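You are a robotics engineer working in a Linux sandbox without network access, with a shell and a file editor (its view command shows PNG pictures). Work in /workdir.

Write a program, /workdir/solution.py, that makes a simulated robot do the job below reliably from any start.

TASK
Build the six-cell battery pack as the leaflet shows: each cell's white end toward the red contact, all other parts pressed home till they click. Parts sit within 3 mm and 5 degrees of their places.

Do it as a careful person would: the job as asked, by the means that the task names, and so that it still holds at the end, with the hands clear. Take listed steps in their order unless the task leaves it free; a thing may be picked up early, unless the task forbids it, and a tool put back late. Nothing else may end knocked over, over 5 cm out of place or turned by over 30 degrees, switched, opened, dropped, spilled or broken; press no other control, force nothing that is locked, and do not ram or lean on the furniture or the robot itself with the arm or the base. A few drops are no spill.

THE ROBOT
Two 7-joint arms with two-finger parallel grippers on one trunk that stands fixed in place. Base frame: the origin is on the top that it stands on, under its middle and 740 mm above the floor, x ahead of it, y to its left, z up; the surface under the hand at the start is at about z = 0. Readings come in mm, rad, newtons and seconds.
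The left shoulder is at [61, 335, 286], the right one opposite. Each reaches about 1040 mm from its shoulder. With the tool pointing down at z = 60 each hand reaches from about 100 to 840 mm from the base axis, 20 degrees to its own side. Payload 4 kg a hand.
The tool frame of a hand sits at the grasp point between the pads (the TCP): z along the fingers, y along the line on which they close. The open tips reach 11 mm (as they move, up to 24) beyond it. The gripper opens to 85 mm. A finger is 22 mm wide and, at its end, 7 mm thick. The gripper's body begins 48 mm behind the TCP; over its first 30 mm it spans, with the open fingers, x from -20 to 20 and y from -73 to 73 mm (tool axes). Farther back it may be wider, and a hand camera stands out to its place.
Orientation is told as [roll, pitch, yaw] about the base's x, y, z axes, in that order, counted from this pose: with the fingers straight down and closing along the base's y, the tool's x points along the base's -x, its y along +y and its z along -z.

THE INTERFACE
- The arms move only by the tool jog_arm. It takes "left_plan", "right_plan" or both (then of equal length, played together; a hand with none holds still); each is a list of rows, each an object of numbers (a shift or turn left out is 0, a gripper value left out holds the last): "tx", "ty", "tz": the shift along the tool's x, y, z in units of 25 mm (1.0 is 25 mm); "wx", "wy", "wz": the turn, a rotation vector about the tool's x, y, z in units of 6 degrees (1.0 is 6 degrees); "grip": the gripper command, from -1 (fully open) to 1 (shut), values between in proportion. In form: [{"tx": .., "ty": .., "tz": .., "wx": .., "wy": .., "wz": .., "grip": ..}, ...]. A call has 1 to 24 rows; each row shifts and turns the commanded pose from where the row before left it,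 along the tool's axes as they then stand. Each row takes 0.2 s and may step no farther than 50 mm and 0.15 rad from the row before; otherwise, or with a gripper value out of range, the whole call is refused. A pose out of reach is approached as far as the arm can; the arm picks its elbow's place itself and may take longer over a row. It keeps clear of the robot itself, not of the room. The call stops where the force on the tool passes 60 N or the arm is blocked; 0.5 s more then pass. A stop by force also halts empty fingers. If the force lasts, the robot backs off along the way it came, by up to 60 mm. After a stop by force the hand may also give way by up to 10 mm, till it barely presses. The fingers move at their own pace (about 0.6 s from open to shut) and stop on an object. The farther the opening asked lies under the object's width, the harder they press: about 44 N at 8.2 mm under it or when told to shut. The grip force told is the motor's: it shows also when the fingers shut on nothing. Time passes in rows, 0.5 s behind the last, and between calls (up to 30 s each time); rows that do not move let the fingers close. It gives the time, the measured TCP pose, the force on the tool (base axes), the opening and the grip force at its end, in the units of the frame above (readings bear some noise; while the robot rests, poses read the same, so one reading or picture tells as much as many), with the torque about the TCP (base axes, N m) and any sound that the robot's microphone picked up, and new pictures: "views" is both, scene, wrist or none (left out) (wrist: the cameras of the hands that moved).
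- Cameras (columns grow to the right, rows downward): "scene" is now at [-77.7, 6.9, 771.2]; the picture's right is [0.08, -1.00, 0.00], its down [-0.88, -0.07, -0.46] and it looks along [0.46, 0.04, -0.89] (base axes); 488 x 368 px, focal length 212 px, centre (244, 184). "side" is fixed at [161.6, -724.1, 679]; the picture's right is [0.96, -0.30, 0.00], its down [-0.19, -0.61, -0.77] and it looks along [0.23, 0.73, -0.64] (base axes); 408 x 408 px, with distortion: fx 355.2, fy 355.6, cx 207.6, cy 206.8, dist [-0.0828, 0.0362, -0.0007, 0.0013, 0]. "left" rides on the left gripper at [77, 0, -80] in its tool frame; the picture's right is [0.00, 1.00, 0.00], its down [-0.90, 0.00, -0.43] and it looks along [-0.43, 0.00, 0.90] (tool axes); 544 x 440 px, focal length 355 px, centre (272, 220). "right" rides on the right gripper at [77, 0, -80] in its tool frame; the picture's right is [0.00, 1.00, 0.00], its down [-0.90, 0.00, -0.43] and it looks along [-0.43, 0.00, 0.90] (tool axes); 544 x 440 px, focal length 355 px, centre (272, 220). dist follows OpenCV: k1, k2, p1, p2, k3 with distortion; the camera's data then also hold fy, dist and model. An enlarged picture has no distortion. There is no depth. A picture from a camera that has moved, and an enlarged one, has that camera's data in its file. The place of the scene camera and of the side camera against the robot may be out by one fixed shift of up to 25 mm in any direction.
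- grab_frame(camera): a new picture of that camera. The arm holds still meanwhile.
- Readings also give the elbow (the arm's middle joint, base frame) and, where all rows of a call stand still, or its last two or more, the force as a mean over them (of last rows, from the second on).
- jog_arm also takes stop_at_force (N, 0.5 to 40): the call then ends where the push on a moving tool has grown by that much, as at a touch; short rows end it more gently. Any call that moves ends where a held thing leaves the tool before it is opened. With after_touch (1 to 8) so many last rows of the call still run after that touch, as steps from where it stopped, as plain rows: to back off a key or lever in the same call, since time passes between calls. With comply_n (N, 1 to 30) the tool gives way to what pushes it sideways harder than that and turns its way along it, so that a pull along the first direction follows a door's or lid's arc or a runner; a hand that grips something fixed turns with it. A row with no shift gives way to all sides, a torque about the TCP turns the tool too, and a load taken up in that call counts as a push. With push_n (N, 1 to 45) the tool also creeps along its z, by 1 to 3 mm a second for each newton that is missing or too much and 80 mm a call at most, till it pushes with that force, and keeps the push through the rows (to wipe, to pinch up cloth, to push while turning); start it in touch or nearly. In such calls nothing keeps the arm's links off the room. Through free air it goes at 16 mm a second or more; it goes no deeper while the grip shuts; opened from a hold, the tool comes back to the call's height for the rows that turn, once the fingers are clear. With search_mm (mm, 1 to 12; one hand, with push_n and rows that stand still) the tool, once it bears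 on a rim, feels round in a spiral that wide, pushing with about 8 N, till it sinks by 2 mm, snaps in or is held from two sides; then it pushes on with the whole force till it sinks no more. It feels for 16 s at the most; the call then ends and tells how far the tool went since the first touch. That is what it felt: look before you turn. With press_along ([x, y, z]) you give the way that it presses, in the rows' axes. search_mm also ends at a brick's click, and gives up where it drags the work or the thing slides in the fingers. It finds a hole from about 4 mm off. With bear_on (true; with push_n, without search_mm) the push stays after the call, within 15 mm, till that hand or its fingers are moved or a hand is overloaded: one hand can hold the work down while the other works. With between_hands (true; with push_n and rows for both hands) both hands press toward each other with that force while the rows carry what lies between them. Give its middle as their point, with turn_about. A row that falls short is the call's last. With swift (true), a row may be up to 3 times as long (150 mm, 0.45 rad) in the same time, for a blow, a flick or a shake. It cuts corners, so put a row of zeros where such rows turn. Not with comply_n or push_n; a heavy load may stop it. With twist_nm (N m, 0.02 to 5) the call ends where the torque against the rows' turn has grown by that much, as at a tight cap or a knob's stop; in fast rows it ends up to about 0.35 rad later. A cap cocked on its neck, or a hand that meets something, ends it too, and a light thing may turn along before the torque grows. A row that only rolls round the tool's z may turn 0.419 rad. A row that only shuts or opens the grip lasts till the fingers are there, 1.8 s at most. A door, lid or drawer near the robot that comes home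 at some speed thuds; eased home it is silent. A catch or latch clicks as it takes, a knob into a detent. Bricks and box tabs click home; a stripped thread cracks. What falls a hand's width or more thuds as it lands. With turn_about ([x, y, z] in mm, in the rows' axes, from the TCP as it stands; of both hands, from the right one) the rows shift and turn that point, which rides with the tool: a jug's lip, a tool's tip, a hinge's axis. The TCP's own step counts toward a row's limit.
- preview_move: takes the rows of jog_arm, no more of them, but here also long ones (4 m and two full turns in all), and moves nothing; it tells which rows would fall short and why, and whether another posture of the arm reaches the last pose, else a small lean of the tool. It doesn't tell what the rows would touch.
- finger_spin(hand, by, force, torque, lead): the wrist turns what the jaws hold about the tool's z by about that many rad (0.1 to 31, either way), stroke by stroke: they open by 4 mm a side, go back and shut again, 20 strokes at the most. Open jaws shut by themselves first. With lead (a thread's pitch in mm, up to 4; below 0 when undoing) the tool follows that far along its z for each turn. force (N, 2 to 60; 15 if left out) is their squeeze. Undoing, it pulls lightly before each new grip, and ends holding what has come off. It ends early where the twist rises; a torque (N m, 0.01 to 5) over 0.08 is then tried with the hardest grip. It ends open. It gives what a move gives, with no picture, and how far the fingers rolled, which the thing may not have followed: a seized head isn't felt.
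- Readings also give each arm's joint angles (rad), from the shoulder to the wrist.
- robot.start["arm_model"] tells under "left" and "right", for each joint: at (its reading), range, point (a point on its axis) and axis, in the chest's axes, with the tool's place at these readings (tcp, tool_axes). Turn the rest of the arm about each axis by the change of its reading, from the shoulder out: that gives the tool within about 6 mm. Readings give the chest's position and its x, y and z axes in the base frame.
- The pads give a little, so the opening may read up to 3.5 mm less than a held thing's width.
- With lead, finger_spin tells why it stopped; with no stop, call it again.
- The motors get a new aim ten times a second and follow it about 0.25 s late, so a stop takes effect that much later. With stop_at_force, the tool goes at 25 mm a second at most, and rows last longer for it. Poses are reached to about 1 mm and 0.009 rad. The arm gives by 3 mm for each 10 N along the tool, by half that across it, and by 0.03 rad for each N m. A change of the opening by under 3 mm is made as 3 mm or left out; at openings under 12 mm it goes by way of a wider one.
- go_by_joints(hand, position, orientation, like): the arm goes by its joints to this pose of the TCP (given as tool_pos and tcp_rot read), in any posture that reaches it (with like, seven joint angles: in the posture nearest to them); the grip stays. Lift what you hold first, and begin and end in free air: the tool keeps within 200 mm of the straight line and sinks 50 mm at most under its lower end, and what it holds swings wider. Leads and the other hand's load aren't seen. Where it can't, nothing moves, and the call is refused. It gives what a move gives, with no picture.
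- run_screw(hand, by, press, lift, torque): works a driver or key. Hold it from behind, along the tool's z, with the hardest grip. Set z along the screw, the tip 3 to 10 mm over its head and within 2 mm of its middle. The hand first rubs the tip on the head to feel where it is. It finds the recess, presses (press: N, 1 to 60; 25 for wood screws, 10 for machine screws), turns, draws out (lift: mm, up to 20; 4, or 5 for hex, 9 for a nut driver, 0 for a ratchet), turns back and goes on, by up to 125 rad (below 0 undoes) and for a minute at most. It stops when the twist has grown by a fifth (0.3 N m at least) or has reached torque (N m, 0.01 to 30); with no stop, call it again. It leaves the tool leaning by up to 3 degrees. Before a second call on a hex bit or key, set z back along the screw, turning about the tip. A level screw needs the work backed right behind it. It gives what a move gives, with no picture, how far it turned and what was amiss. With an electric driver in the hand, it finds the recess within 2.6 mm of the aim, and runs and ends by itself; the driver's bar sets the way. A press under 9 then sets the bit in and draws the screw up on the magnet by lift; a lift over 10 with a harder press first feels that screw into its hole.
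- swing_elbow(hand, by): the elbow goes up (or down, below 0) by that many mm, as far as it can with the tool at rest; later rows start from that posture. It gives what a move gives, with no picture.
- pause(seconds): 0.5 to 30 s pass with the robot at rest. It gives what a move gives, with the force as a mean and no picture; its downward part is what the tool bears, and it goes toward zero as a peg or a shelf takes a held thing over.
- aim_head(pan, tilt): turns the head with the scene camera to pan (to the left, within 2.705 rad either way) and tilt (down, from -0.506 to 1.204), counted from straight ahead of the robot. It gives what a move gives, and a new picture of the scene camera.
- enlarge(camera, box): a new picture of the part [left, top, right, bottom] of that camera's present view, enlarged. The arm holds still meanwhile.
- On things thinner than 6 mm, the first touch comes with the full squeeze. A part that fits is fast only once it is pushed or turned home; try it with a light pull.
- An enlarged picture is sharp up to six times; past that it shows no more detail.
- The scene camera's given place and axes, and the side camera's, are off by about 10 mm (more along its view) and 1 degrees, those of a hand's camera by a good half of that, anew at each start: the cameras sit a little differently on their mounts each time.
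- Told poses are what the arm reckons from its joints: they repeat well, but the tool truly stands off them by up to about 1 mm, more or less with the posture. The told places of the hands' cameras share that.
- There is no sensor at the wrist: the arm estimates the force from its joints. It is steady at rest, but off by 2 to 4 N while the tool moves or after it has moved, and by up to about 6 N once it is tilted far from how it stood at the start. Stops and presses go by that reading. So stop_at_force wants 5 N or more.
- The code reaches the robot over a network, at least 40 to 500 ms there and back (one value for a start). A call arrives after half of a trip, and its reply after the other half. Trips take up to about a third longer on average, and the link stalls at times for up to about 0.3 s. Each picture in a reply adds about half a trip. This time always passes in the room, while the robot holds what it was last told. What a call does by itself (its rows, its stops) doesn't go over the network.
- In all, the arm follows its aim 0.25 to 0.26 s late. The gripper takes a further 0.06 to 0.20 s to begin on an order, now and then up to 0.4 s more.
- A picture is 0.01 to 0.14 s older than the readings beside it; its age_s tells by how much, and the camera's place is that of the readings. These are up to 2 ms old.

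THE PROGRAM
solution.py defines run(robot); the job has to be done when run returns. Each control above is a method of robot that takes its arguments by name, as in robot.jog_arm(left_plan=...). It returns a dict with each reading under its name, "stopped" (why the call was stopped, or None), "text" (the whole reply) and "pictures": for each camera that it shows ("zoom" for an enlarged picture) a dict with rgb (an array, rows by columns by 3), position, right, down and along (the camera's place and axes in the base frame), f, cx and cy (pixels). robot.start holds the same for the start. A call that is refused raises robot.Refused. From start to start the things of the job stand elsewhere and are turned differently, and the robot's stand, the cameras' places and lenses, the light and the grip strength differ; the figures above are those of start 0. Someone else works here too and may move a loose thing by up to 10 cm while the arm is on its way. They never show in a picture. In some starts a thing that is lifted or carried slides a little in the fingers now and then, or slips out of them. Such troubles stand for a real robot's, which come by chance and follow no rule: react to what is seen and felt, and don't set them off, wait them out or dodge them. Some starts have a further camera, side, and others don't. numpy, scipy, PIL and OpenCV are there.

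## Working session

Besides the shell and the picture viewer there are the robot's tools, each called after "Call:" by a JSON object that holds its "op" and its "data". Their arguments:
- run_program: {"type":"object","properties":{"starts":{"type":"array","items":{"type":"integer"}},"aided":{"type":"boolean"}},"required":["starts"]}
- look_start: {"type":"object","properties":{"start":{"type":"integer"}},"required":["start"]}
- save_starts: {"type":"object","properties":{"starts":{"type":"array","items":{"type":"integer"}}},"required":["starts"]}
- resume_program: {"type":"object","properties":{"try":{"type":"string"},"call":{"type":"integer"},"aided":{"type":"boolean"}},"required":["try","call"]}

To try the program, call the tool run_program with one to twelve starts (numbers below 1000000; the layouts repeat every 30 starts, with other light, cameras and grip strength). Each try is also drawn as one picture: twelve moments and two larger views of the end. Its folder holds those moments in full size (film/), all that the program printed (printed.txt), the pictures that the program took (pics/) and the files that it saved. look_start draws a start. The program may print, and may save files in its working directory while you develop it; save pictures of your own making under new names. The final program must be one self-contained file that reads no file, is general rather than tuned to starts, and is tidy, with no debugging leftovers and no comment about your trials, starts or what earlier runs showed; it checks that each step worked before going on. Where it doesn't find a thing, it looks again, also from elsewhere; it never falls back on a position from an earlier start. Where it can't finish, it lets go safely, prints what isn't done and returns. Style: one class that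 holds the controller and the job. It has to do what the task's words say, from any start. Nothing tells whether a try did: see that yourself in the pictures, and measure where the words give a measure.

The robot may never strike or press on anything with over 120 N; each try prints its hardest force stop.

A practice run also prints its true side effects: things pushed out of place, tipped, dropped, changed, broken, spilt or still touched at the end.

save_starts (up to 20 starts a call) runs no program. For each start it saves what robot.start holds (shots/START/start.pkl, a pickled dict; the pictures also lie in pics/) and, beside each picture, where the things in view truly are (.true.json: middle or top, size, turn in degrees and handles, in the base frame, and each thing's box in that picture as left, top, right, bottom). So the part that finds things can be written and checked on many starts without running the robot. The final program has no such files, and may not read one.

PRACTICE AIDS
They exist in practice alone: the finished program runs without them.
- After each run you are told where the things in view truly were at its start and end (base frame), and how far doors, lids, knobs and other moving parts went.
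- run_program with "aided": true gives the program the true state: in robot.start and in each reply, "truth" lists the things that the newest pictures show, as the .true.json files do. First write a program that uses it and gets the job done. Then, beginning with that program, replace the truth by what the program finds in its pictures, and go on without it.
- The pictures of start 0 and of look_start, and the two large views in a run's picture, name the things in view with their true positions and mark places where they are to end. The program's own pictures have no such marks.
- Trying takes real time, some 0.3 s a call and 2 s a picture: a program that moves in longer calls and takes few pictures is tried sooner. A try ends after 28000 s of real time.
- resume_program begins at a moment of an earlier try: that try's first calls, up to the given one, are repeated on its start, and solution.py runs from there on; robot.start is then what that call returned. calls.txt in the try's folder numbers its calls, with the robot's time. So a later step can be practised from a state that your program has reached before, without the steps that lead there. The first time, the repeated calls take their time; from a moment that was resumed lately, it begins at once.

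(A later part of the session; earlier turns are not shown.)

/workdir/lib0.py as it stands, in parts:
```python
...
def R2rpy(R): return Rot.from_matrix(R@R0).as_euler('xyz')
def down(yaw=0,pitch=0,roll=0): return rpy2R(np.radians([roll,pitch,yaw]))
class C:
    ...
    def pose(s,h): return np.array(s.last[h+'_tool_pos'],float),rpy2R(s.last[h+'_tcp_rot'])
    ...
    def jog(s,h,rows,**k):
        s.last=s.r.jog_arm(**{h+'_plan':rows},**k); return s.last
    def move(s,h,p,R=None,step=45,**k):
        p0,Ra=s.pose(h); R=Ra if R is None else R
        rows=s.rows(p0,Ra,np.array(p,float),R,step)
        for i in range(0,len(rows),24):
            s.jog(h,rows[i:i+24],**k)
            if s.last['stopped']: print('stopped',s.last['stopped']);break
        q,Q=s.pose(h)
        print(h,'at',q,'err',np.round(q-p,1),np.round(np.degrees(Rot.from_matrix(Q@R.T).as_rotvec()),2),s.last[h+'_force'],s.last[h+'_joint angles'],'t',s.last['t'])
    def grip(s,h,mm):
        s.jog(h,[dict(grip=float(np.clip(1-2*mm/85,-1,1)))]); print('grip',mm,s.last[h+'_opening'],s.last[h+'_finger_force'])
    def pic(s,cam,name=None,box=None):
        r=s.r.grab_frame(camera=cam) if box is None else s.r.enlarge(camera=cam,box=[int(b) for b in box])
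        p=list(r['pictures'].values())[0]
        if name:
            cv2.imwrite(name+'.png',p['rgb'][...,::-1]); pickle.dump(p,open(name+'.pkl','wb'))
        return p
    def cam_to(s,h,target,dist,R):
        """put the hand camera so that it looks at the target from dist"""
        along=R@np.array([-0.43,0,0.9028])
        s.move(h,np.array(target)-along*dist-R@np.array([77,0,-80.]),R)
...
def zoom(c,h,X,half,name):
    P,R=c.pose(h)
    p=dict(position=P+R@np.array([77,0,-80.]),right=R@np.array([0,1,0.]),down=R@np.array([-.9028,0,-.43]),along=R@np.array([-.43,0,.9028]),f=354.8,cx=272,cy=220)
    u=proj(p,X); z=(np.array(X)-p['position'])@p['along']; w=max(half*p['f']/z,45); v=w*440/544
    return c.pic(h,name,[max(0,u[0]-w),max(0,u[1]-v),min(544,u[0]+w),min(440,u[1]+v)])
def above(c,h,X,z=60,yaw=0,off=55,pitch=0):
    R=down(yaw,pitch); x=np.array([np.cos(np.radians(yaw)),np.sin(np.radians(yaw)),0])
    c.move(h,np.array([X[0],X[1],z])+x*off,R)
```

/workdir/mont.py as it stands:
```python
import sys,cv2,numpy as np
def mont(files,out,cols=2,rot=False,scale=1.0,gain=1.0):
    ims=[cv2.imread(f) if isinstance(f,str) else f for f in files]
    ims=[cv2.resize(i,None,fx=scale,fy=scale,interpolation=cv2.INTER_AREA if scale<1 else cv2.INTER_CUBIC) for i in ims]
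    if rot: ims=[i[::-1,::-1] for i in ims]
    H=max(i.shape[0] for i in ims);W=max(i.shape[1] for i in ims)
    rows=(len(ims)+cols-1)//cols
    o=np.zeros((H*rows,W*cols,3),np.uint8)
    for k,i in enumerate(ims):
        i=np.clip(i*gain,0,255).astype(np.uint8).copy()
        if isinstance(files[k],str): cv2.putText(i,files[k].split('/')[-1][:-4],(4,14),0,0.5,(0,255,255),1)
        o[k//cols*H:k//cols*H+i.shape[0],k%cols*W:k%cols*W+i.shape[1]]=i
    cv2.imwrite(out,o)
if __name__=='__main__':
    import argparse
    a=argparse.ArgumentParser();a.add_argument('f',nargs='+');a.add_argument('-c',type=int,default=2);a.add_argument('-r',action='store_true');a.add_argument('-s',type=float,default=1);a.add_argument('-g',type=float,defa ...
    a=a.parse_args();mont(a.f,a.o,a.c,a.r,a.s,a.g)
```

View /workdir/v/a.png

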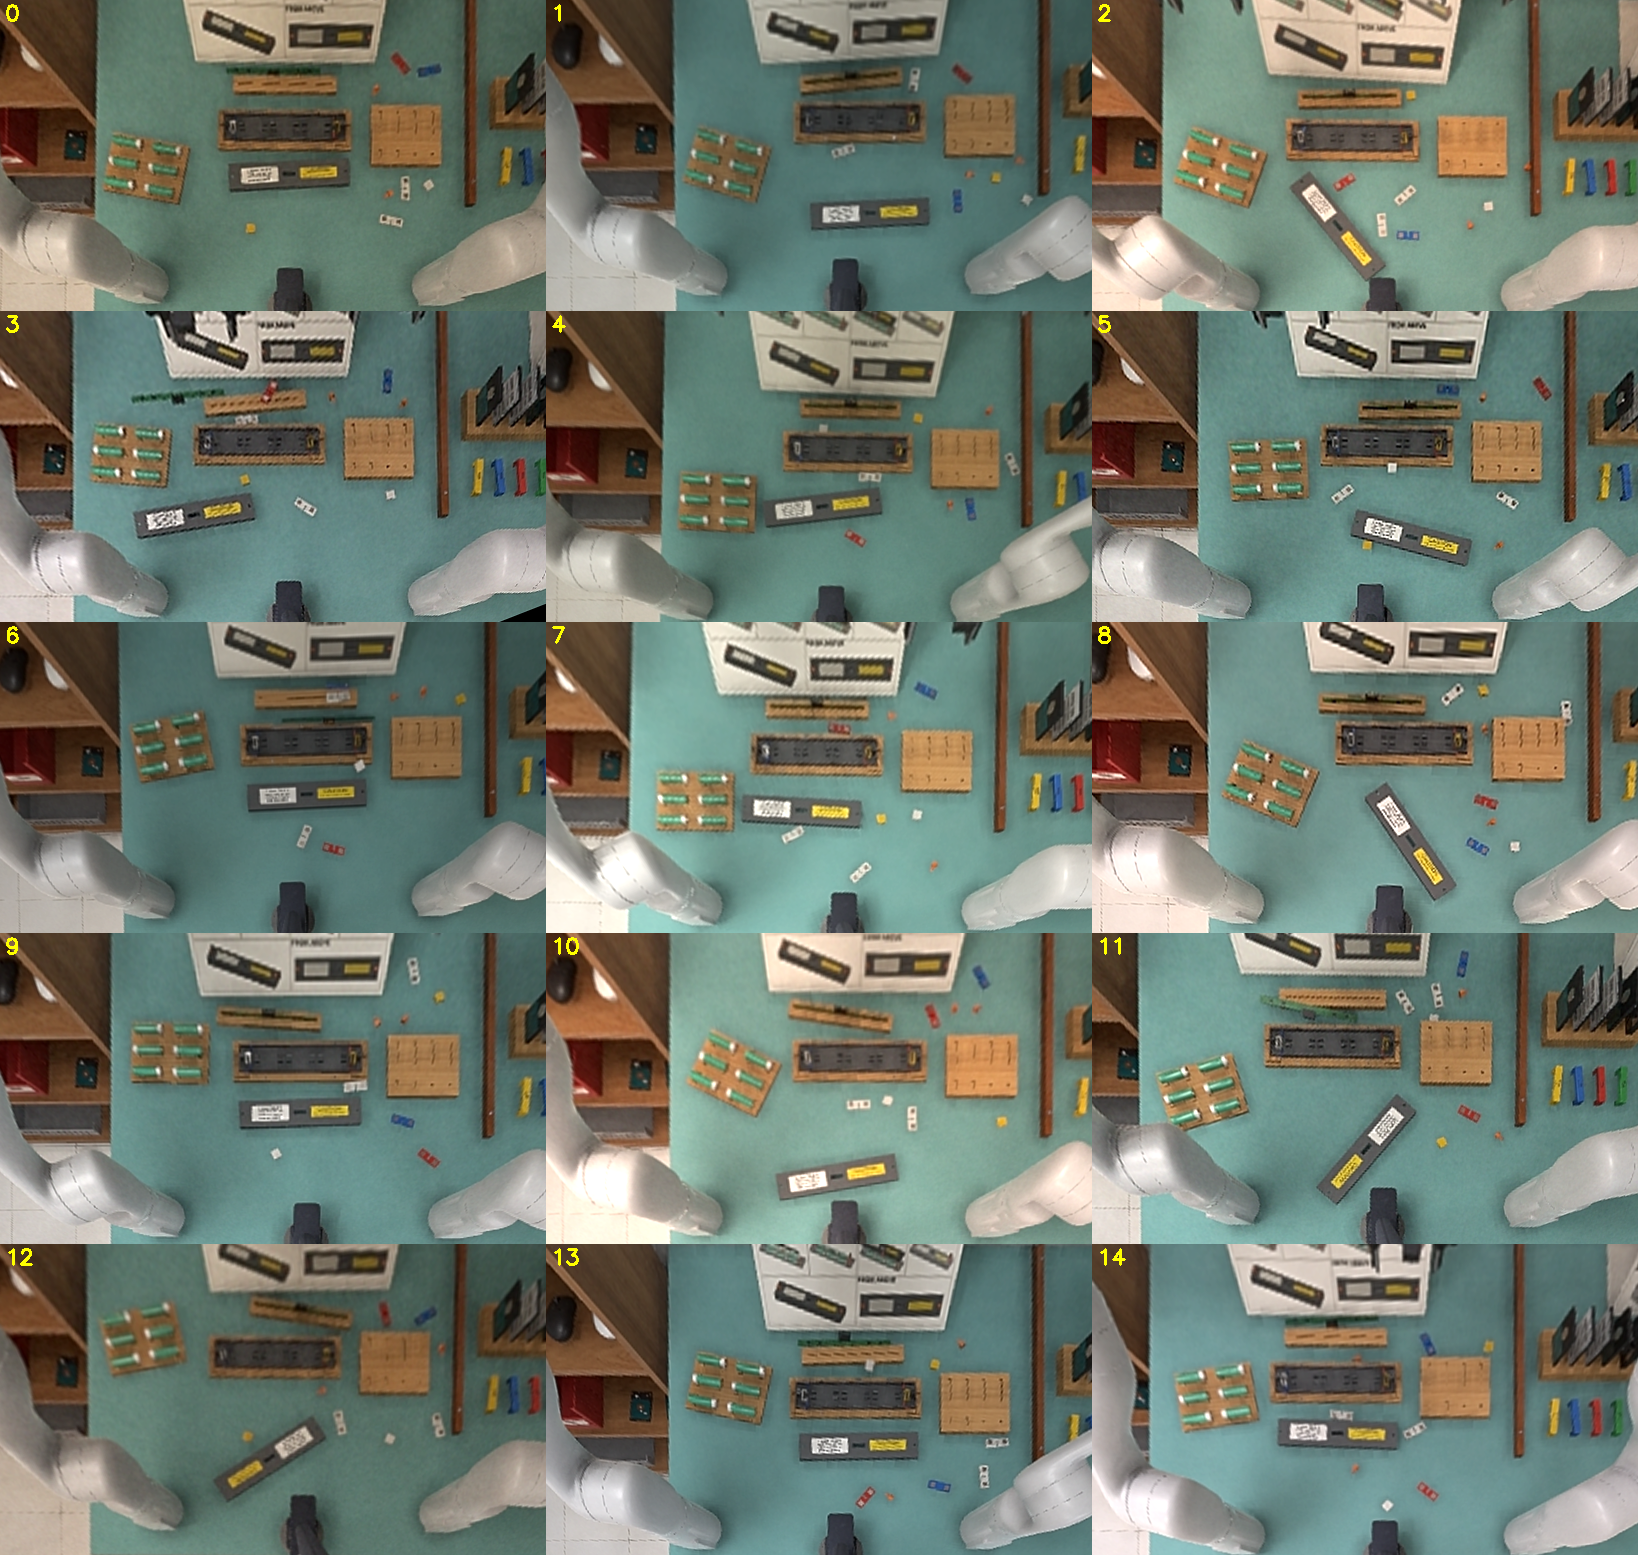

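View /workdir/v/b.png

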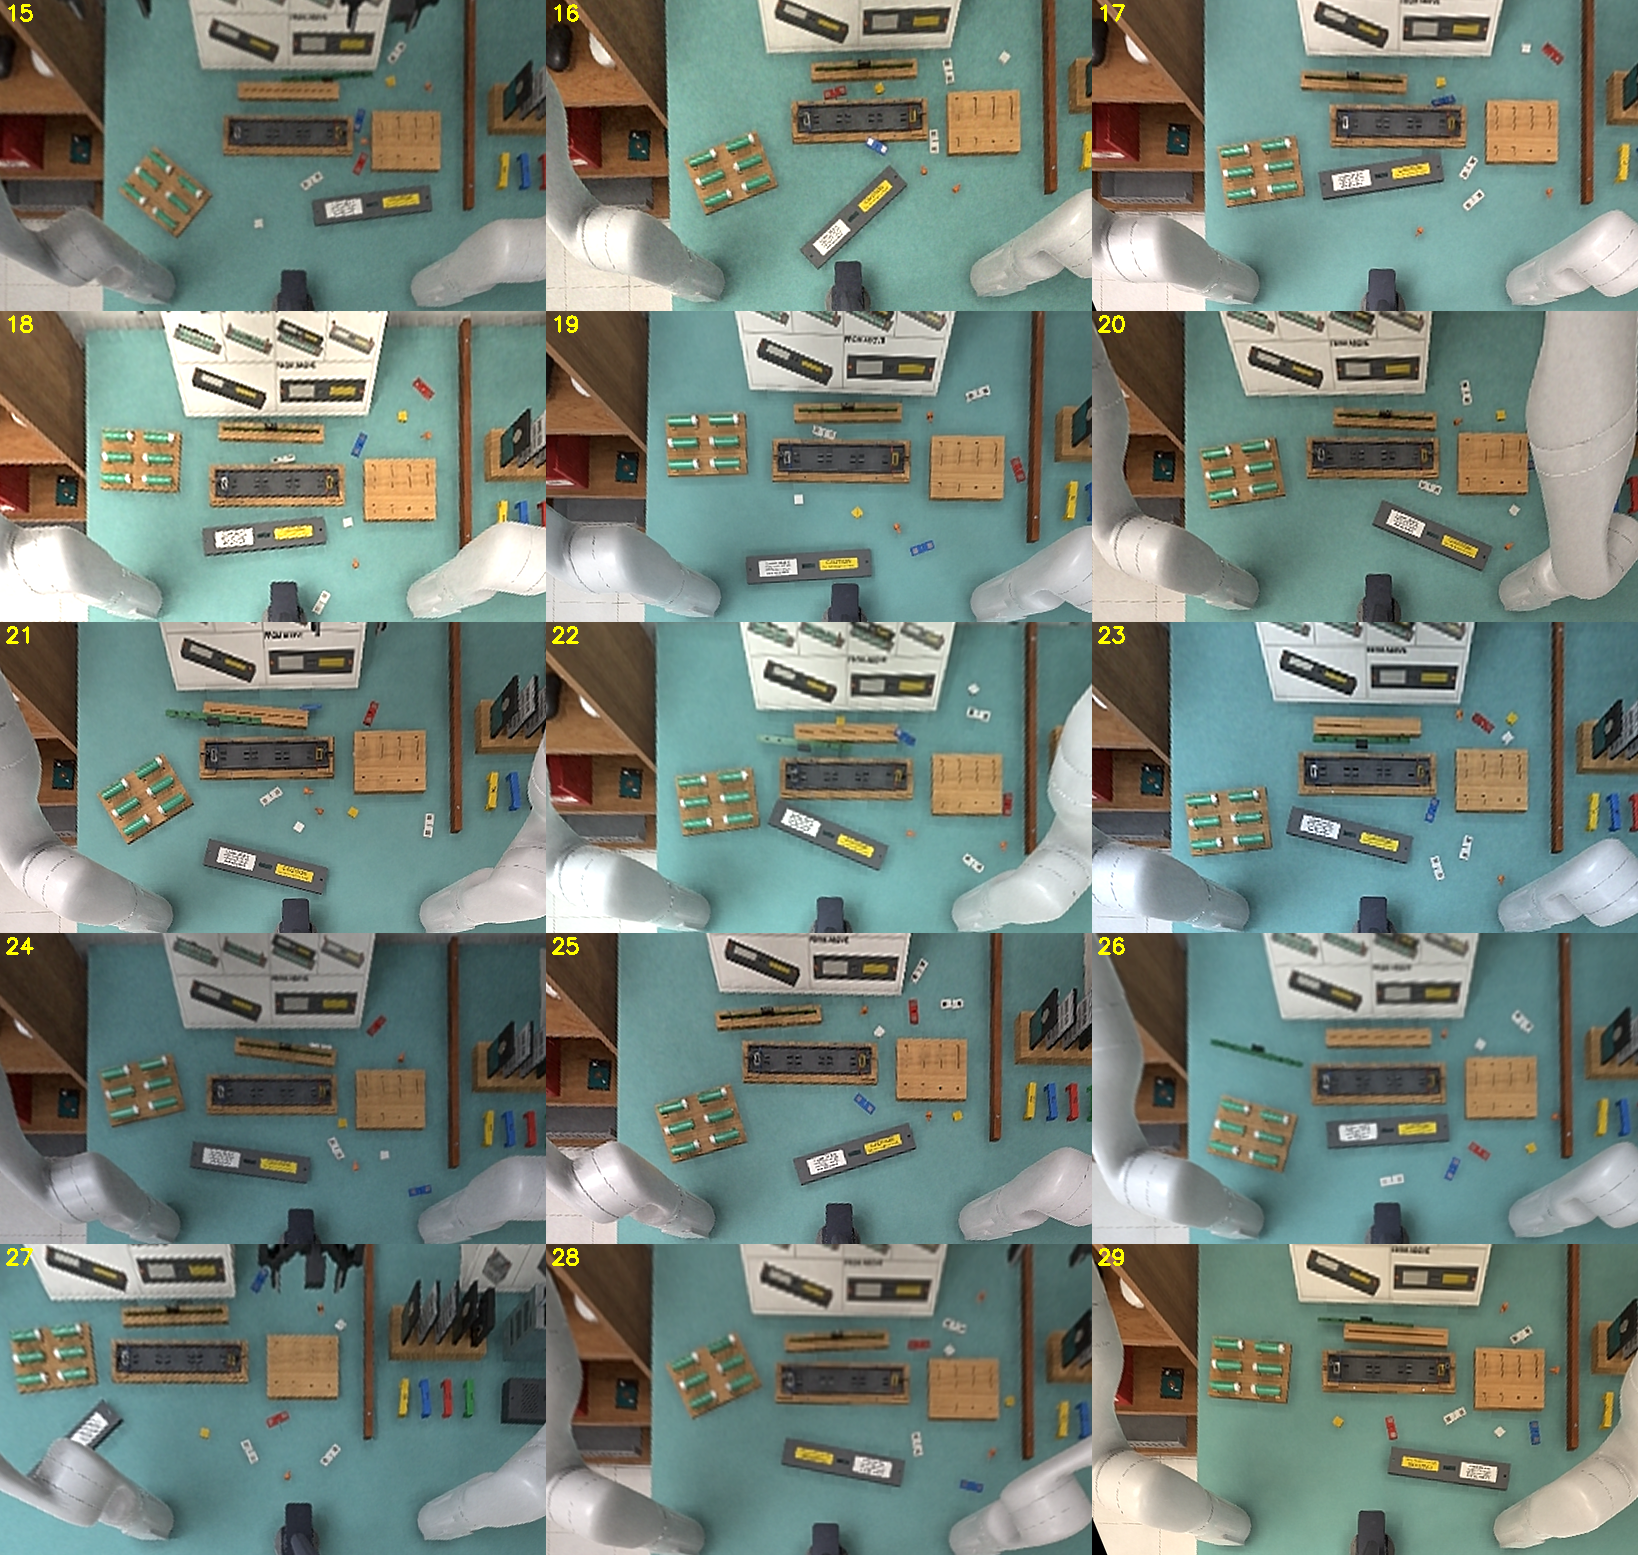

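```bash
cd /workdir; cat lib0.py > solution.py; cat >> solution.py <<'E'
def run(robot):
    c=C(robot)
    h='right'
    c.move(h,[330,-330,120],down(0))
    def show(tag): print(tag,c.last[h+'_tool_pos'],c.last[h+'_tcp_rot'],c.last[h+'_force'],c.last['t'])
    for d in [0,0,0.3,0.3,0.3,0.3,-0.3,-0.3,-0.3,2,0,-2,0,20,0,-20,0]:
        c.jog(h,[dict(ty=d/25)]); show(d)
    c.last=robot.pause(seconds=1); show('pause')
    for d in [0.3,0.3,-0.3,-0.3,3,-3]:
        c.jog(h,[dict(wz=d/6)]); show(('wz',d))
    print(robot.preview_move(right_plan=[dict(wz=30)])['text'])
    print(robot.preview_move(right_plan=[dict(wz=-30)]))
    X=[294,-321,3]
    for yaw in (45,135,225):
        above(c,h,X,60,yaw,-45); zoom(c,h,X,18,f'sw_y{yaw}')
    c.move(h,[300,-200,200],down(135))
    c.move(h,[300,-200,200],down(0))
    c.move(h,[200,-150,60],down(0))
    for w in (85,60,40,20,5,0):
        c.grip(h,w); c.pic(h,f'fing{w}')
    c.pic(h,'fingz0',[212,220,332,317])
    c.grip(h,40); c.pic(h,'fingz40',[170,220,370,380])
    c.grip(h,85)
    c.move(h,[300,-250,200],down(0))
    c.move(h,[300,-250,200],down(135))
    c.pic(h,'trunk')
    c.pic('side','side')
    for i,(p,t) in enumerate([(1.2,0.9),(-1.0,0.9),(0,0.3)]):
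        robot.aim_head(pan=p,tilt=t); c.pic('scene',f'sc{i}')
E
```

```text
(no output)
```

Call:
{"op": "run_program", "data": {"starts": [0]}}

```text
start 0: the program ran to its end; ended at 93 s after 62 calls; force stops 0; side effects: none; picture: runs/006_start0/film.png
truly, at the start (base frame, mm): lithium cell middle [288.0, 392.0, 17.0], turned -100.0 degrees; lithium cell middle [336.0, 383.0, 17.0], turned 80.0 degrees; lithium cell middle [383.0, 375.0, 17.0], turned -100.0 degrees; lithium cell middle [272.0, 301.0, 17.0], turned 80.0 degrees; lithium cell middle [319.0, 293.0, 17.0], turned 80.0 degrees; lithium cell middle [366.0, 284.0, 17.0], turned -100.0 degrees; blue contact bridge middle [566.0, -324.0, 3.0], turned -169.0 degrees; red contact bridge middle [582.0, -256.0, 3.0], turned 129.0 degrees; white contact bridge middle [210.0, -235.0, 3.0], turned 169.0 degrees; white contact bridge middle [286.0, -267.0, 3.0], turned 91.0 degrees; protection board middle [556.0, 43.0, 4.0], turned -90.0 degrees; yellow fuse middle [190.0, 93.0, 3.0], turned -97.0 degrees; white thermal switch middle [294.0, -321.0, 3.0], turned -170.0 degrees; battery lid middle [314.0, 4.0, 7.0], turned -87.0 degrees; locking pin middle [513.0, -196.0, 7.0], turned 152.0 degrees; locking pin middle [270.0, -225.0, 7.0], turned 125.0 degrees
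truly, at the end (base frame, mm): lithium cell middle [288.0, 392.0, 17.0], turned -100.0 degrees; lithium cell middle [336.0, 383.0, 17.0], turned 80.0 degrees; lithium cell middle [383.0, 375.0, 17.0], turned -100.0 degrees; lithium cell middle [272.0, 301.0, 17.0], turned 80.0 degrees; lithium cell middle [319.0, 293.0, 17.0], turned 80.0 degrees; lithium cell middle [366.0, 284.0, 17.0], turned -100.0 degrees; blue contact bridge middle [566.0, -324.0, 3.0], turned -169.0 degrees; red contact bridge middle [582.0, -256.0, 3.0], turned 129.0 degrees; white contact bridge middle [210.0, -235.0, 3.0], turned 169.0 degrees; white contact bridge middle [286.0, -267.0, 3.0], turned 91.0 degrees; protection board middle [556.0, 43.0, 4.0], turned -90.0 degrees; yellow fuse middle [190.0, 93.0, 3.0], turned -97.0 degrees; white thermal switch middle [294.0, -321.0, 3.0], turned -170.0 degrees; battery lid middle [314.0, 4.0, 7.0], turned -87.0 degrees; locking pin middle [513.0, -196.0, 7.0], turned 152.0 degrees; locking pin middle [270.0, -225.0, 7.0], turned 125.0 degrees
119.9] [0.0, 0.0, 0.002] [-0.7, -0.6, 1.3] 15.7
0 [330.3, -329.5, 119.9] [0.0, 0.0, 0.002] [-0.9, -0.7, 1.2] 16.8
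20 [329.9, -309.5, 119.5] [-0.003, 0.0, 0.002] [-1.1, -0.1, 1.0] 17.9
0 [329.8, -309.6, 119.7] [0.0, 0.0, 0.002] [-1.2, -0.4, 1.0] 19.1
-20 [329.9, -329.6, 119.7] [0.002, 0.0, 0.002] [-1.3, 1.2, -0.2] 20.2
0 [330.1, -329.4, 119.7] [0.0, 0.0, 0.002] [-1.2, 1.5, -0.1] 21.3
pause [330.1, -329.4, 119.7] [0.0, 0.0, 0.002] [-1.2, 1.4, -0.2] 23.2
('wz', 0.3) [330.1, -329.3, 119.7] [0.0, 0.0, -0.007] [-1.4, 1.0, -0.2] 24.4
('wz', 0.3) [330.1, -329.4, 119.7] [0.0, 0.0, -0.007] [-1.5, 1.2, -0.3] 25.5
('wz', -0.3) [330.1, -329.4, 119.7] [0.0, 0.0, -0.007] [-1.4, 1.0, -0.2] 26.6
('wz', -0.3) [330.1, -329.4, 119.6] [0.0, 0.0, 0.002] [-1.4, 0.9, -0.1] 27.7
('wz', 3) [330.3, -329.4, 119.8] [0.0, -0.002, -0.054] [-1.2, 1.1, 0.5] 29.0
('wz', -3) [330.1, -329.3, 119.5] [0.0, 0.0, -0.003] [-0.3, 1.8, 0.0] 30.1
right hand would fall short: row 1 (row 1: joint 6, 7 at its end (1 is at the shoulder); short by 1.0 mm and 1.466 rad; another posture of the arm reaches the last pose)
{'stopped': None, 'text': 'every row is in reach', 'every row is in reach': '', 'pictures': {}}
right at [ 276.1 -349.1   71.8] err [13.9  3.7 11.8] [-0.14  0.41 -7.36] [-1.9, -0.9, 0.2] [-0.518, 0.386, -0.538, 2.529, 0.614, 0.344, -3.06] t 35.3
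right at [ 326.2 -352.9   60.2] err [ 0.4 -0.1  0.2] [-0.   -0.16 -0.07] [-3.0, 1.6, 0.4] [-0.728, 0.604, -0.867, 2.393, 0.983, 0.548, -1.737] t 39.8
right at [ 325.  -289.4   60. ] err [-0.8 -0.2  0. ] [0.16 0.   0.41] [-1.0, 0.2, 1.8] [-0.661, 0.819, -1.204, 2.384, 1.18, 0.826, -0.63] t 43.7
right at [ 301.  -199.8  200.4] err [1.  0.2 0.4] [-0.08  0.08 -0.3 ] [-2.4, -0.2, -1.7] [-0.597, 0.258, -1.272, 2.149, 0.307, 0.939, -1.642] t 47.7
right at [ 300.3 -200.6  200.4] err [ 0.3 -0.6  0.4] [-0.11 -0.    0.11] [-0.6, 1.2, 0.4] [1.819, 0.339, 1.665, 2.208, -0.4, 1.004, -3.065] t 56.3
right at [ 210.7 -155.    76.7] err [10.7 -5.  16.7] [0.11 0.11 0.23] [-0.7, -0.2, -0.7] [1.67, 0.494, 1.108, 2.531, -0.909, 0.571, -2.927] t 58.8
grip 85 85.3 0.1
grip 60 60.5 0.0
grip 40 40.3 0.1
grip 20 20.5 0.0
grip 5 4.3 0.0
grip 0 0.0 35.3
grip 40 40.0 0.1
grip 85 85.3 0.0
right at [ 299.2 -251.   199.8] err [-0.8 -1.  -0.2] [ 0.46 -0.   -0.23] [-1.3, 0.5, 0.3] [1.792, 0.297, 1.81, 2.264, -0.36, 0.981, -2.911] t 77.3
right at [ 300.8 -249.3  199.9] err [ 0.8  0.7 -0.1] [-0.36  0.2  -0.07] [-1.9, 0.9, 1.4] [2.065, 0.019, 1.815, 2.251, -0.017, 0.899, -1.026] t 81.7
```

```bash
cd /workdir; d=$(ls -d runs/*|tail -1); cat $d/printed.txt | cut -c1-400|head -50; python3 mont.py $d/sw_y*.png $d/fing{0,z0,z40}.png $d/trunk.png $d/side.png $d/sc?.png -c 4 -g 1.4 -s 0.75
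```

```text
right at [ 329.9 -330.1  119.8] err [-0.1 -0.1 -0.2] [ 0.   -0.11  0.11] [-1.0, -0.8, 1.5] [0.731, 0.314, 0.915, 2.356, -0.429, 0.632, -2.628] t 2.1
0 [330.3, -330.5, 119.8] [0.0, 0.0, 0.002] [-0.8, -0.7, 1.4] 3.2
0 [330.4, -330.5, 119.8] [0.0, 0.0, 0.002] [-0.9, -0.8, 1.4] 4.3
0.3 [330.0, -329.5, 119.8] [0.0, 0.0, 0.002] [-1.3, -0.8, 1.3] 5.5
0.3 [330.1, -329.5, 119.8] [0.0, 0.0, 0.002] [-1.3, -0.9, 1.3] 6.6
0.3 [330.1, -329.5, 119.8] [0.0, 0.0, 0.002] [-1.3, -0.8, 1.3] 7.8
0.3 [330.3, -328.4, 119.9] [0.0, 0.0, 0.002] [-0.8, -1.2, 1.7] 8.9
-0.3 [330.3, -328.4, 119.9] [0.0, 0.0, 0.002] [-0.9, -1.2, 1.7] 10.0
-0.3 [330.2, -329.6, 119.7] [0.0, 0.0, 0.002] [-1.2, -0.9, 1.7] 11.1
-0.3 [330.1, -329.6, 119.6] [0.0, 0.0, 0.002] [-1.2, -0.8, 1.6] 12.3
2 [330.1, -327.7, 119.7] [0.0, 0.0, 0.002] [-0.9, -1.0, 1.3] 13.4
0 [330.1, -327.7, 119.7] [0.0, 0.0, 0.002] [-1.0, -1.2, 1.2] 14.6
-2 [330.3, -329.5, 119.9] [0.0, 0.0, 0.002] [-0.7, -0.6, 1.3] 15.7
0 [330.3, -329.5, 119.9] [0.0, 0.0, 0.002] [-0.9, -0.7, 1.2] 16.8
20 [329.9, -309.5, 119.5] [-0.003, 0.0, 0.002] [-1.1, -0.1, 1.0] 17.9
0 [329.8, -309.6, 119.7] [0.0, 0.0, 0.002] [-1.2, -0.4, 1.0] 19.1
-20 [329.9, -329.6, 119.7] [0.002, 0.0, 0.002] [-1.3, 1.2, -0.2] 20.2
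0 [330.1, -329.4, 119.7] [0.0, 0.0, 0.002] [-1.2, 1.5, -0.1] 21.3
pause [330.1, -329.4, 119.7] [0.0, 0.0, 0.002] [-1.2, 1.4, -0.2] 23.2
('wz', 0.3) [330.1, -329.3, 119.7] [0.0, 0.0, -0.007] [-1.4, 1.0, -0.2] 24.4
('wz', 0.3) [330.1, -329.4, 119.7] [0.0, 0.0, -0.007] [-1.5, 1.2, -0.3] 25.5
('wz', -0.3) [330.1, -329.4, 119.7] [0.0, 0.0, -0.007] [-1.4, 1.0, -0.2] 26.6
('wz', -0.3) [330.1, -329.4, 119.6] [0.0, 0.0, 0.002] [-1.4, 0.9, -0.1] 27.7
('wz', 3) [330.3, -329.4, 119.8] [0.0, -0.002, -0.054] [-1.2, 1.1, 0.5] 29.0
('wz', -3) [330.1, -329.3, 119.5] [0.0, 0.0, -0.003] [-0.3, 1.8, 0.0] 30.1
right hand would fall short: row 1 (row 1: joint 6, 7 at its end (1 is at the shoulder); short by 1.0 mm and 1.466 rad; another posture of the arm reaches the last pose)
{'stopped': None, 'text': 'every row is in reach', 'every row is in reach': '', 'pictures': {}}
right at [ 276.1 -349.1   71.8] err [13.9  3.7 11.8] [-0.14  0.41 -7.36] [-1.9, -0.9, 0.2] [-0.518, 0.386, -0.538, 2.529, 0.614, 0.344, -3.06] t 35.3
right at [ 326.2 -352.9   60.2] err [ 0.4 -0.1  0.2] [-0.   -0.16 -0.07] [-3.0, 1.6, 0.4] [-0.728, 0.604, -0.867, 2.393, 0.983, 0.548, -1.737] t 39.8
right at [ 325.  -289.4   60. ] err [-0.8 -0.2  0. ] [0.16 0.   0.41] [-1.0, 0.2, 1.8] [-0.661, 0.819, -1.204, 2.384, 1.18, 0.826, -0.63] t 43.7
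right at [ 301.  -199.8  200.4] err [1.  0.2 0.4] [-0.08  0.08 -0.3 ] [-2.4, -0.2, -1.7] [-0.597, 0.258, -1.272, 2.149, 0.307, 0.939, -1.642] t 47.7
right at [ 300.3 -200.6  200.4] err [ 0.3 -0.6  0.4] [-0.11 -0.    0.11] [-0.6, 1.2, 0.4] [1.819, 0.339, 1.665, 2.208, -0.4, 1.004, -3.065] t 56.3
right at [ 210.7 -155.    76.7] err [10.7 -5.  16.7] [0.11 0.11 0.23] [-0.7, -0.2, -0.7] [1.67, 0.494, 1.108, 2.531, -0.909, 0.571, -2.927] t 58.8
grip 85 85.3 0.1
grip 60 60.5 0.0
grip 40 40.3 0.1
grip 20 20.5 0.0
grip 5 4.3 0.0
grip 0 0.0 35.3
grip 40 40.0 0.1
grip 85 85.3 0.0
right at [ 299.2 -251.   199.8] err [-0.8 -1.  -0.2] [ 0.46 -0.   -0.23] [-1.3, 0.5, 0.3] [1.792, 0.297, 1.81, 2.264, -0.36, 0.981, -2.911] t 77.3
right at [ 300.8 -249.3  199.9] err [ 0.8  0.7 -0.1] [-0.36  0.2  -0.07] [-1.9, 0.9, 1.4] [2.065, 0.019, 1.815, 2.251, -0.017, 0.899, -1.026] t 81.7
```

View /workdir/v/a.png

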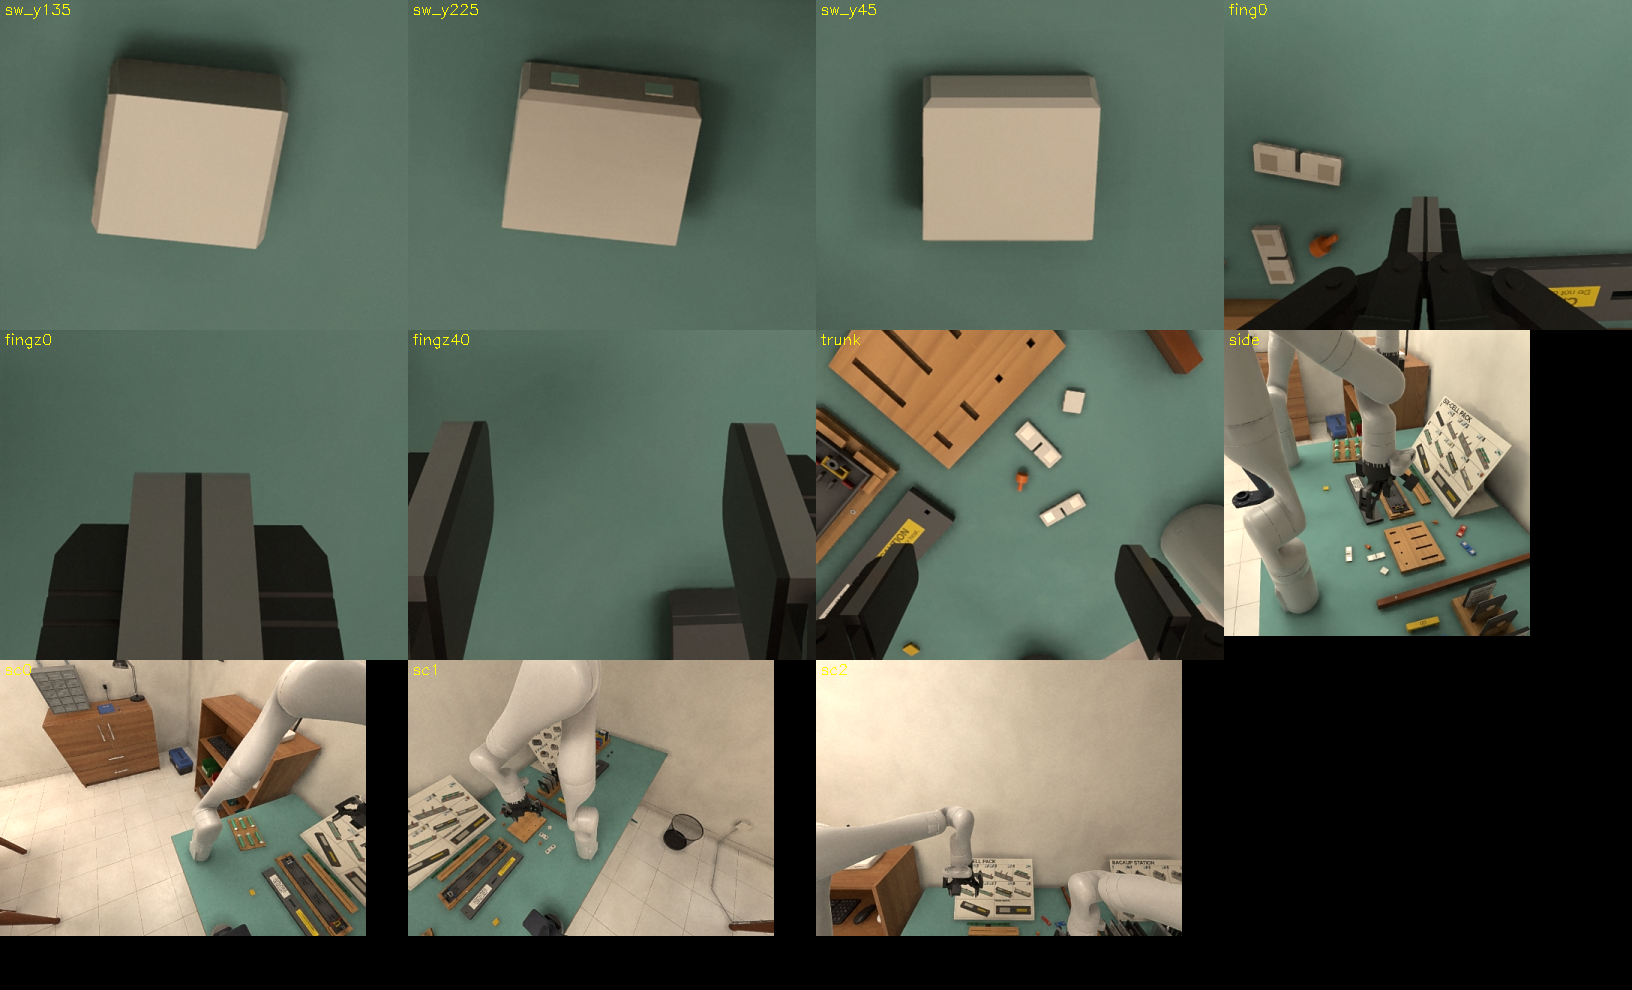

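```bash
cd /workdir; cat > kin.py <<'E'
import numpy as np
from scipy.spatial.transform import Rotation as Rot
def rot(v):
    v=np.asarray(v,float);a=np.linalg.norm(v)
    if a<1e-12: return np.eye(3)
    k=v/a;K=np.array([[0,-k[2],k[1]],[k[2],0,-k[0]],[-k[1],k[0],0]])
    return np.eye(3)+np.sin(a)*K+(1-np.cos(a))*K@K
def fk(M,q,chest=np.array([0,0,285.8])):
    R=np.eye(3);t=chest.copy();pts=[];axs=[]
    for p,a,d in zip(np.array(M['point']),np.array(M['axis']),np.array(q)-M['at']):
        a=a/np.linalg.norm(a)
        pts.append(R@p+t);axs.append(R@a)
        Q=rot(a*d);t=t+R@(p-Q@p);R=R@Q
    return R@np.array(M['tcp'])+t,R@np.array(M['tool_axes']).T,np.array(pts),np.array(axs)
E
python3 - <<'E'
import pickle,numpy as np
from kin import *
np.set_printoptions(precision=3,suppress=True)
S=pickle.load(open('shots/0/start.pkl','rb'))
for h in ('left','right'):
    p,R,pts,axs=fk(S['arm_model'][h],np.zeros(7))
    print(p,R,pts,axs,sep='\n')
E
cat lib0.py > solution.py; cat >> solution.py <<'E'
def run(robot):
    c=C(robot)
    rng=np.random.default_rng(0)
    for h,X,yaws in (('right',[420,-240,15],(0,45,90,135,180,225,270)),('left',[400,20,10],(0,45,90,135,180,225,270))):
        k=0
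        for yaw in yaws:
            for pitch,dist in ((15,190),(-12,230)):
                c.cam_to(h,X,dist,down(yaw,pitch))
                c.pic(h,f'cal_{h}{k}',[136,40,408,260]);k+=1
        p,R=c.pose(h); c.move(h,[p[0],p[1],250],down(200));c.move(h,[400,p[1],250],down(60))
        if h=='right': c.move(h,[400,-400,250],down(30))
    c.move('left',[400,20,250],down(0))
    for nm,X,z,yaw,off in [('hold_a',[520,50],110,0,0),('hold_b',[520,130],70,0,-20),('hold_c',[520,-30],70,0,-20),('hold_d',[520,50],150,90,0),('hold_e',[520,50],150,270,20),('lf_a',[520,200],250,0,-60),('lf_b',[560,200],330,270,-100),('rack_a',[330,340],120,270,40),('rack_b',[330,340],120,0,40)]:
        p,R=c.pose('left'); 
        if yaw==270 and abs(R2rpy(R)[2])<2: c.move('left',[p[0],p[1],max(p[2],150)],down(150))
        if yaw==0 and R2rpy(R)[2]<-1: c.move('left',[450,p[1],max(p[2],150)],down(150))
        above(c,'left',X,z,yaw,off); c.pic('left',nm)
        if nm in('hold_b','hold_c'): zoom(c,'left',[550,X[1],5],45,nm+'z')
        if nm=='hold_a': zoom(c,'left',[550,45,5],45,nm+'z')
    c.move('left',[400,300,250],down(0))
    for like in ([0.9,0.3,0.3,1.8,0,1,2.5],[-0.5,0.3,-1,1.8,0,1,-2.5]):
        t=c.last['t']
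        c.last=robot.go_by_joints(hand='left',position=[400,200,200],orientation=[0,0,-1.0],like=like)
        print(c.last['text'][:420],t)
E
```

```text
[  60.022  328.67  1330.484]
[[-1.  0.  0.]
 [-0. -1.  0.]
 [ 0.  0.  1.]]
[[  60.     330.     157.5  ]
 [  60.023  335.346  285.8  ]
 [  60.021  341.729  496.227]
 [  59.966  335.309  706.62 ]
 [  60.021  329.003  915.032]
 [  60.004  328.817 1020.984]
 [  60.026  328.641 1188.384]]
[[ 0.  0. -1.]
 [-0.  1.  0.]
 [-0. -0.  1.]
 [-0.  1. -0.]
 [-0. -0.  1.]
 [-0.  1.  0.]
 [ 0.  0.  1.]]
[  59.699 -328.577 1330.361]
[[-1. -0. -0.]
 [ 0. -1. -0.]
 [-0. -0.  1.]]
[[  60.    -330.     157.5  ]
 [  60.023 -335.349  285.8  ]
 [  59.93  -341.783  496.187]
 [  59.899 -335.344  706.527]
 [  59.8   -328.996  914.945]
 [  59.845 -328.815 1020.861]
 [  59.788 -328.604 1188.261]]
[[ 0.  0.  1.]
 [-0.  1.  0.]
 [ 0.  0. -1.]
 [-0.  1.  0.]
 [ 0. -0. -1.]
 [-0.  1. -0.]
 [ 0.  0. -1.]]
```

Call:
{"op": "run_program", "data": {"starts": [0]}}

```text
start 0: the program ran to its end; ended at 185 s after 91 calls; force stops 0; side effects: none; picture: runs/007_start0/film.png
truly, at the start (base frame, mm): lithium cell middle [288.0, 392.0, 17.0], turned -100.0 degrees; lithium cell middle [336.0, 383.0, 17.0], turned 80.0 degrees; lithium cell middle [383.0, 375.0, 17.0], turned -100.0 degrees; lithium cell middle [272.0, 301.0, 17.0], turned 80.0 degrees; lithium cell middle [319.0, 293.0, 17.0], turned 80.0 degrees; lithium cell middle [366.0, 284.0, 17.0], turned -100.0 degrees; blue contact bridge middle [566.0, -324.0, 3.0], turned -169.0 degrees; red contact bridge middle [582.0, -256.0, 3.0], turned 129.0 degrees; white contact bridge middle [210.0, -235.0, 3.0], turned 169.0 degrees; white contact bridge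 middle [286.0, -267.0, 3.0], turned 91.0 degrees; protection board middle [556.0, 43.0, 4.0], turned -90.0 degrees; yellow fuse middle [190.0, 93.0, 3.0], turned -97.0 degrees; white thermal switch middle [294.0, -321.0, 3.0], turned -170.0 degrees; battery lid middle [314.0, 4.0, 7.0], turned -87.0 degrees; locking pin middle [513.0, -196.0, 7.0], turned 152.0 degrees; locking pin middle [270.0, -225.0, 7.0], turned 125.0 degrees
truly, at the end (base frame, mm): lithium cell middle [288.0, 392.0, 17.0], turned -100.0 degrees; lithium cell middle [336.0, 383.0, 17.0], turned 80.0 degrees; lithium cell middle [383.0, 375.0, 17.0], turned -100.0 degrees; lithium cell middle [272.0, 301.0, 17.0], turned 80.0 degrees; lithium cell middle [319.0, 293.0, 17.0], turned 80.0 degrees; lithium cell middle [366.0, 284.0, 17.0], turned -100.0 degrees; blue contact bridge middle [566.0, -324.0, 3.0], turned -169.0 degrees; red contact bridge middle [582.0, -256.0, 3.0], turned 129.0 degrees; white contact bridge middle [210.0, -235.0, 3.0], turned 169.0 degrees; white contact bridge middle [286.0, -267.0, 3.0], turned 91.0 degrees; protection board middle [556.0, 43.0, 4.0], turned -90.0 degrees; yellow fuse middle [190.0, 93.0, 3.0], turned -97.0 degrees; white thermal switch middle [294.0, -321.0, 3.0], turned -170.0 degrees; battery lid middle [314.0, 4.0, 7.0], turned -87.0 degrees; locking pin middle [513.0, -196.0, 7.0], turned 152.0 degrees; locking pin middle [270.0, -225.0, 7.0], turned 125.0 degrees
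] [0.661, 0.681, 0.215, 1.41, -0.162, 1.066, 1.15] t 113.2
left at [520.1  51.1 149.9] err [-0.3 -0.1 -0.1] [-0.26  0.02 -0.17] [-1.1, 0.2, 0.1] [0.827, 0.709, 0.504, 1.421, -0.365, 1.103, 0.267] t 116.3
left at [519.8  29.9 149.6] err [-0.2 -0.1 -0.4] [ 0.11 -0.29  0.1 ] [-0.6, 1.0, -0.7] [1.084, 0.867, 0.998, 1.388, -0.731, 1.274, -1.616] t 120.3
left at [449.7  30.  150.6] err [-0.3  0.1  0.6] [ 0.26 -0.02 -0.17] [0.2, 0.5, -0.2] [0.969, 0.616, 0.499, 1.597, -0.328, 1.016, 0.155] t 124.9
left at [460.3 200.6 248.4] err [ 0.3  0.6 -1.6] [-0.29  0.11  0.  ] [0.0, -0.2, -1.1] [0.283, 0.323, -0.03, 1.663, 0.005, 1.155, 2.827] t 129.7
left at [460.4 200.1 248.3] err [ 0.1 -0.5 -0.1] [ 0.04  0.31 -0.11] [-0.1, 0.4, 0.0] [0.642, 0.339, 0.452, 1.67, -0.159, 1.175, 0.375] t 135.0
left at [559.5 300.4 330.9] err [-0.5  0.4  0.9] [ 0.   -0.23  0.27] [0.5, 0.3, 0.2] [0.574, 0.562, 0.963, 1.211, -0.454, 1.581, -1.274] t 138.9
left at [559.9 300.5 330.7] err [ 0.4  0.1 -0.2] [ 0.06  0.1  -0.52] [-0.5, 1.1, 0.1] [0.337, 0.48, 0.49, 1.194, -0.218, 1.52, 0.649] t 143.5
left at [329.9 298.3 119.8] err [-0.1 -1.7 -0.2] [ 0.   -0.11  0.62] [0.4, 0.3, 0.2] [0.843, 0.318, 0.909, 2.351, -0.429, 0.635, -1.187] t 147.5
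left at [449.9 297.7 149.8] err [-0.1 -0.6 -0.2] [-0.1   0.39 -0.51] [-0.2, 0.9, -0.3] [0.314, 0.405, 0.318, 1.93, -0.168, 0.838, 0.625] t 152.5
left at [370.2 340.  119.5] err [ 0.2  0.  -0.5] [-0.4  -0.4  -0.23] [0.2, 1.3, 0.1] [-0.339, 0.339, -0.367, 2.211, 0.195, 0.614, 2.976] t 157.3
left at [400.3 300.1 250.4] err [0.3 0.1 0.4] [0.23 0.11 0.11] [0.6, 1.2, -1.5] [-0.358, 0.183, -0.52, 1.878, 0.105, 1.108, 2.936] t 159.7
t: 168.2
left_tool_pos: [400.3, 200.1, 199.4]
left_tcp_rot: [-0.005, -0.002, -1.0]
left_force: [-0.7, 0.5, -1.2]
left_ft_torque: [-0.08, -0.22, 0.1]
left_opening: 85.3
left_finger_force: 0.2
left_joint angles: [2.587, -1.073, 1.304, 1.957, 1.007, 1.602, 2.662]
left_elbow: [377.0, 514.9, 492.0]
right_tool_pos: [401.6, -399.5, 250.2]
right_tcp_rot: [0.0, -0.002, 0.525]
right_force: [-2.8, 0.9, 0.1]
right_ft_torque: [0. 159.7
t: 185.1
left_tool_pos: [400.2, 199.8, 199.2]
left_tcp_rot: [0.002, 0.004, -1.004]
left_force: [-0.4, 0.5, 0.2]
left_ft_torque: [-0.09, -0.12, 0.04]
left_opening: 85.3
left_finger_force: 0.0
left_joint angles: [-0.185, 0.347, -0.712, 1.913, 0.276, 0.981, -2.791]
left_elbow: [196.1, 362.0, 683.0]
right_tool_pos: [401.6, -399.4, 250.2]
right_tcp_rot: [0.0, -0.002, 0.525]
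right_force: [-2.9, 1.0, 0.3]
right_ft_torque: [ 168.2
```

```bash
cd /workdir; cat > /tmp/ba.py <<'E'
import sys,pickle,numpy as np,cv2
sys.path.insert(0,'/workdir')
from kin import rot
from scipy.optimize import least_squares
np.set_printoptions(precision=2,suppress=True,linewidth=150)
def camR(p):
    R=np.stack([p['right'],p['down'],p['along']],1);u,_,v=np.linalg.svd(R);return u@v
out={}
for h in ('right','left'):
    P=[pickle.load(open(f'runs/007_start0/cal_{h}{k}.pkl','rb')) for k in range(14)]
    sift=cv2.SIFT_create(1500,contrastThreshold=0.015)
    # detect in top-down rectified images
    F=[]
    for p in P:
        c={'right':(420,-240,15),'left':(380,20,12)}[h]
        k=2.5;xs=np.arange(-150,150,1/k)
        X=np.stack([*np.meshgrid(c[0]+xs,c[1]+xs,indexing='ij'),np.full((len(xs),)*2,c[2])],-1)
        d=(X-p['position'])@camR(p);u=(d[...,:2]/d[...,2:]*p['f']+[p['cx']-.5,p['cy']-.5]).astype(np.float32)
        im=cv2.remap(cv2.cvtColor(p['rgb'],cv2.COLOR_RGB2GRAY),u[...,0],u[...,1],cv2.INTER_CUBIC)
        m=cv2.erode(((u[...,0]>0)&(u[...,0]<543)&(u[...,1]>0)&(u[...,1]<439)).astype(np.uint8),np.ones((15,15)))
        kp,de=sift.detectAndCompute(im,m)
        pt=np.array([q.pt for q in kp]);keep=np.array([q.size<14 for q in kp]);pt=pt[keep];de=de[keep]
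        W=np.stack([c[0]-150+pt[:,1]/k,c[1]-150+pt[:,0]/k,np.full(len(pt),c[2])],1)
        d=(W-p['position'])@camR(p)
        F.append((d/d[:,2:],de,W))
    M=[]
    for i in range(14):
        for j in range(i+1,14):
            for a,b in cv2.BFMatcher().knnMatch(F[i][1],F[j][1],k=2):
                if a.distance<0.65*b.distance and np.linalg.norm(F[i][2][a.queryIdx]-F[j][2][a.trainIdx])<22: M.append((i,j,*F[i][0][a.queryIdx],*F[j][0][a.trainIdx]))
    M=np.array(M);I=M[:,0].astype(int);J=M[:,1].astype(int)
    R0=np.array([camR(p) for p in P]);C0=np.array([p['position'] for p in P])
    def res(x,sig):
        dv=x[7:].reshape(-1,6)
        R=np.array([rot(d[3:]/1000)@r for d,r in zip(dv,R0)])@rot(x[3:6]/1000);C=C0+R0@x[:3]+dv[:,:3]
        s=np.array([1+x[6]/1000,1+x[6]/1000,1])
        a=np.einsum('nij,nj->ni',R[I],M[:,2:5]*s);b=np.einsum('nij,nj->ni',R[J],M[:,5:8]*s)
        n=np.cross(a,b);n/=np.linalg.norm(n,axis=1)[:,None]
        r=((C[I]-C[J])*n).sum(1)
        return np.r_[r/0.15/np.sqrt(1+(r/sig)**2),(dv/[.5,.5,.5,1.5,1.5,1.5]).ravel()]
    x=np.zeros(7+84)
    for sig in (5,1,.3): x=least_squares(res,x,args=(sig,)).x
    r=res(x,.3)[:len(M)]*.15
    print(h,len(M),'delta',x[:7],'med res',np.median(abs(r)));print(x[7:].reshape(-1,6))
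E
python3 /tmp/ba.py; d=runs/007_start0; python3 mont.py $d/hold_*.png $d/lf_?.png $d/rack_?.png -c 4 -g 1.3 -s 0.75
```

```text
Still running in the background as job /tmp/bash_jobs.1000/aa33fd099739 (pid 1617).
```

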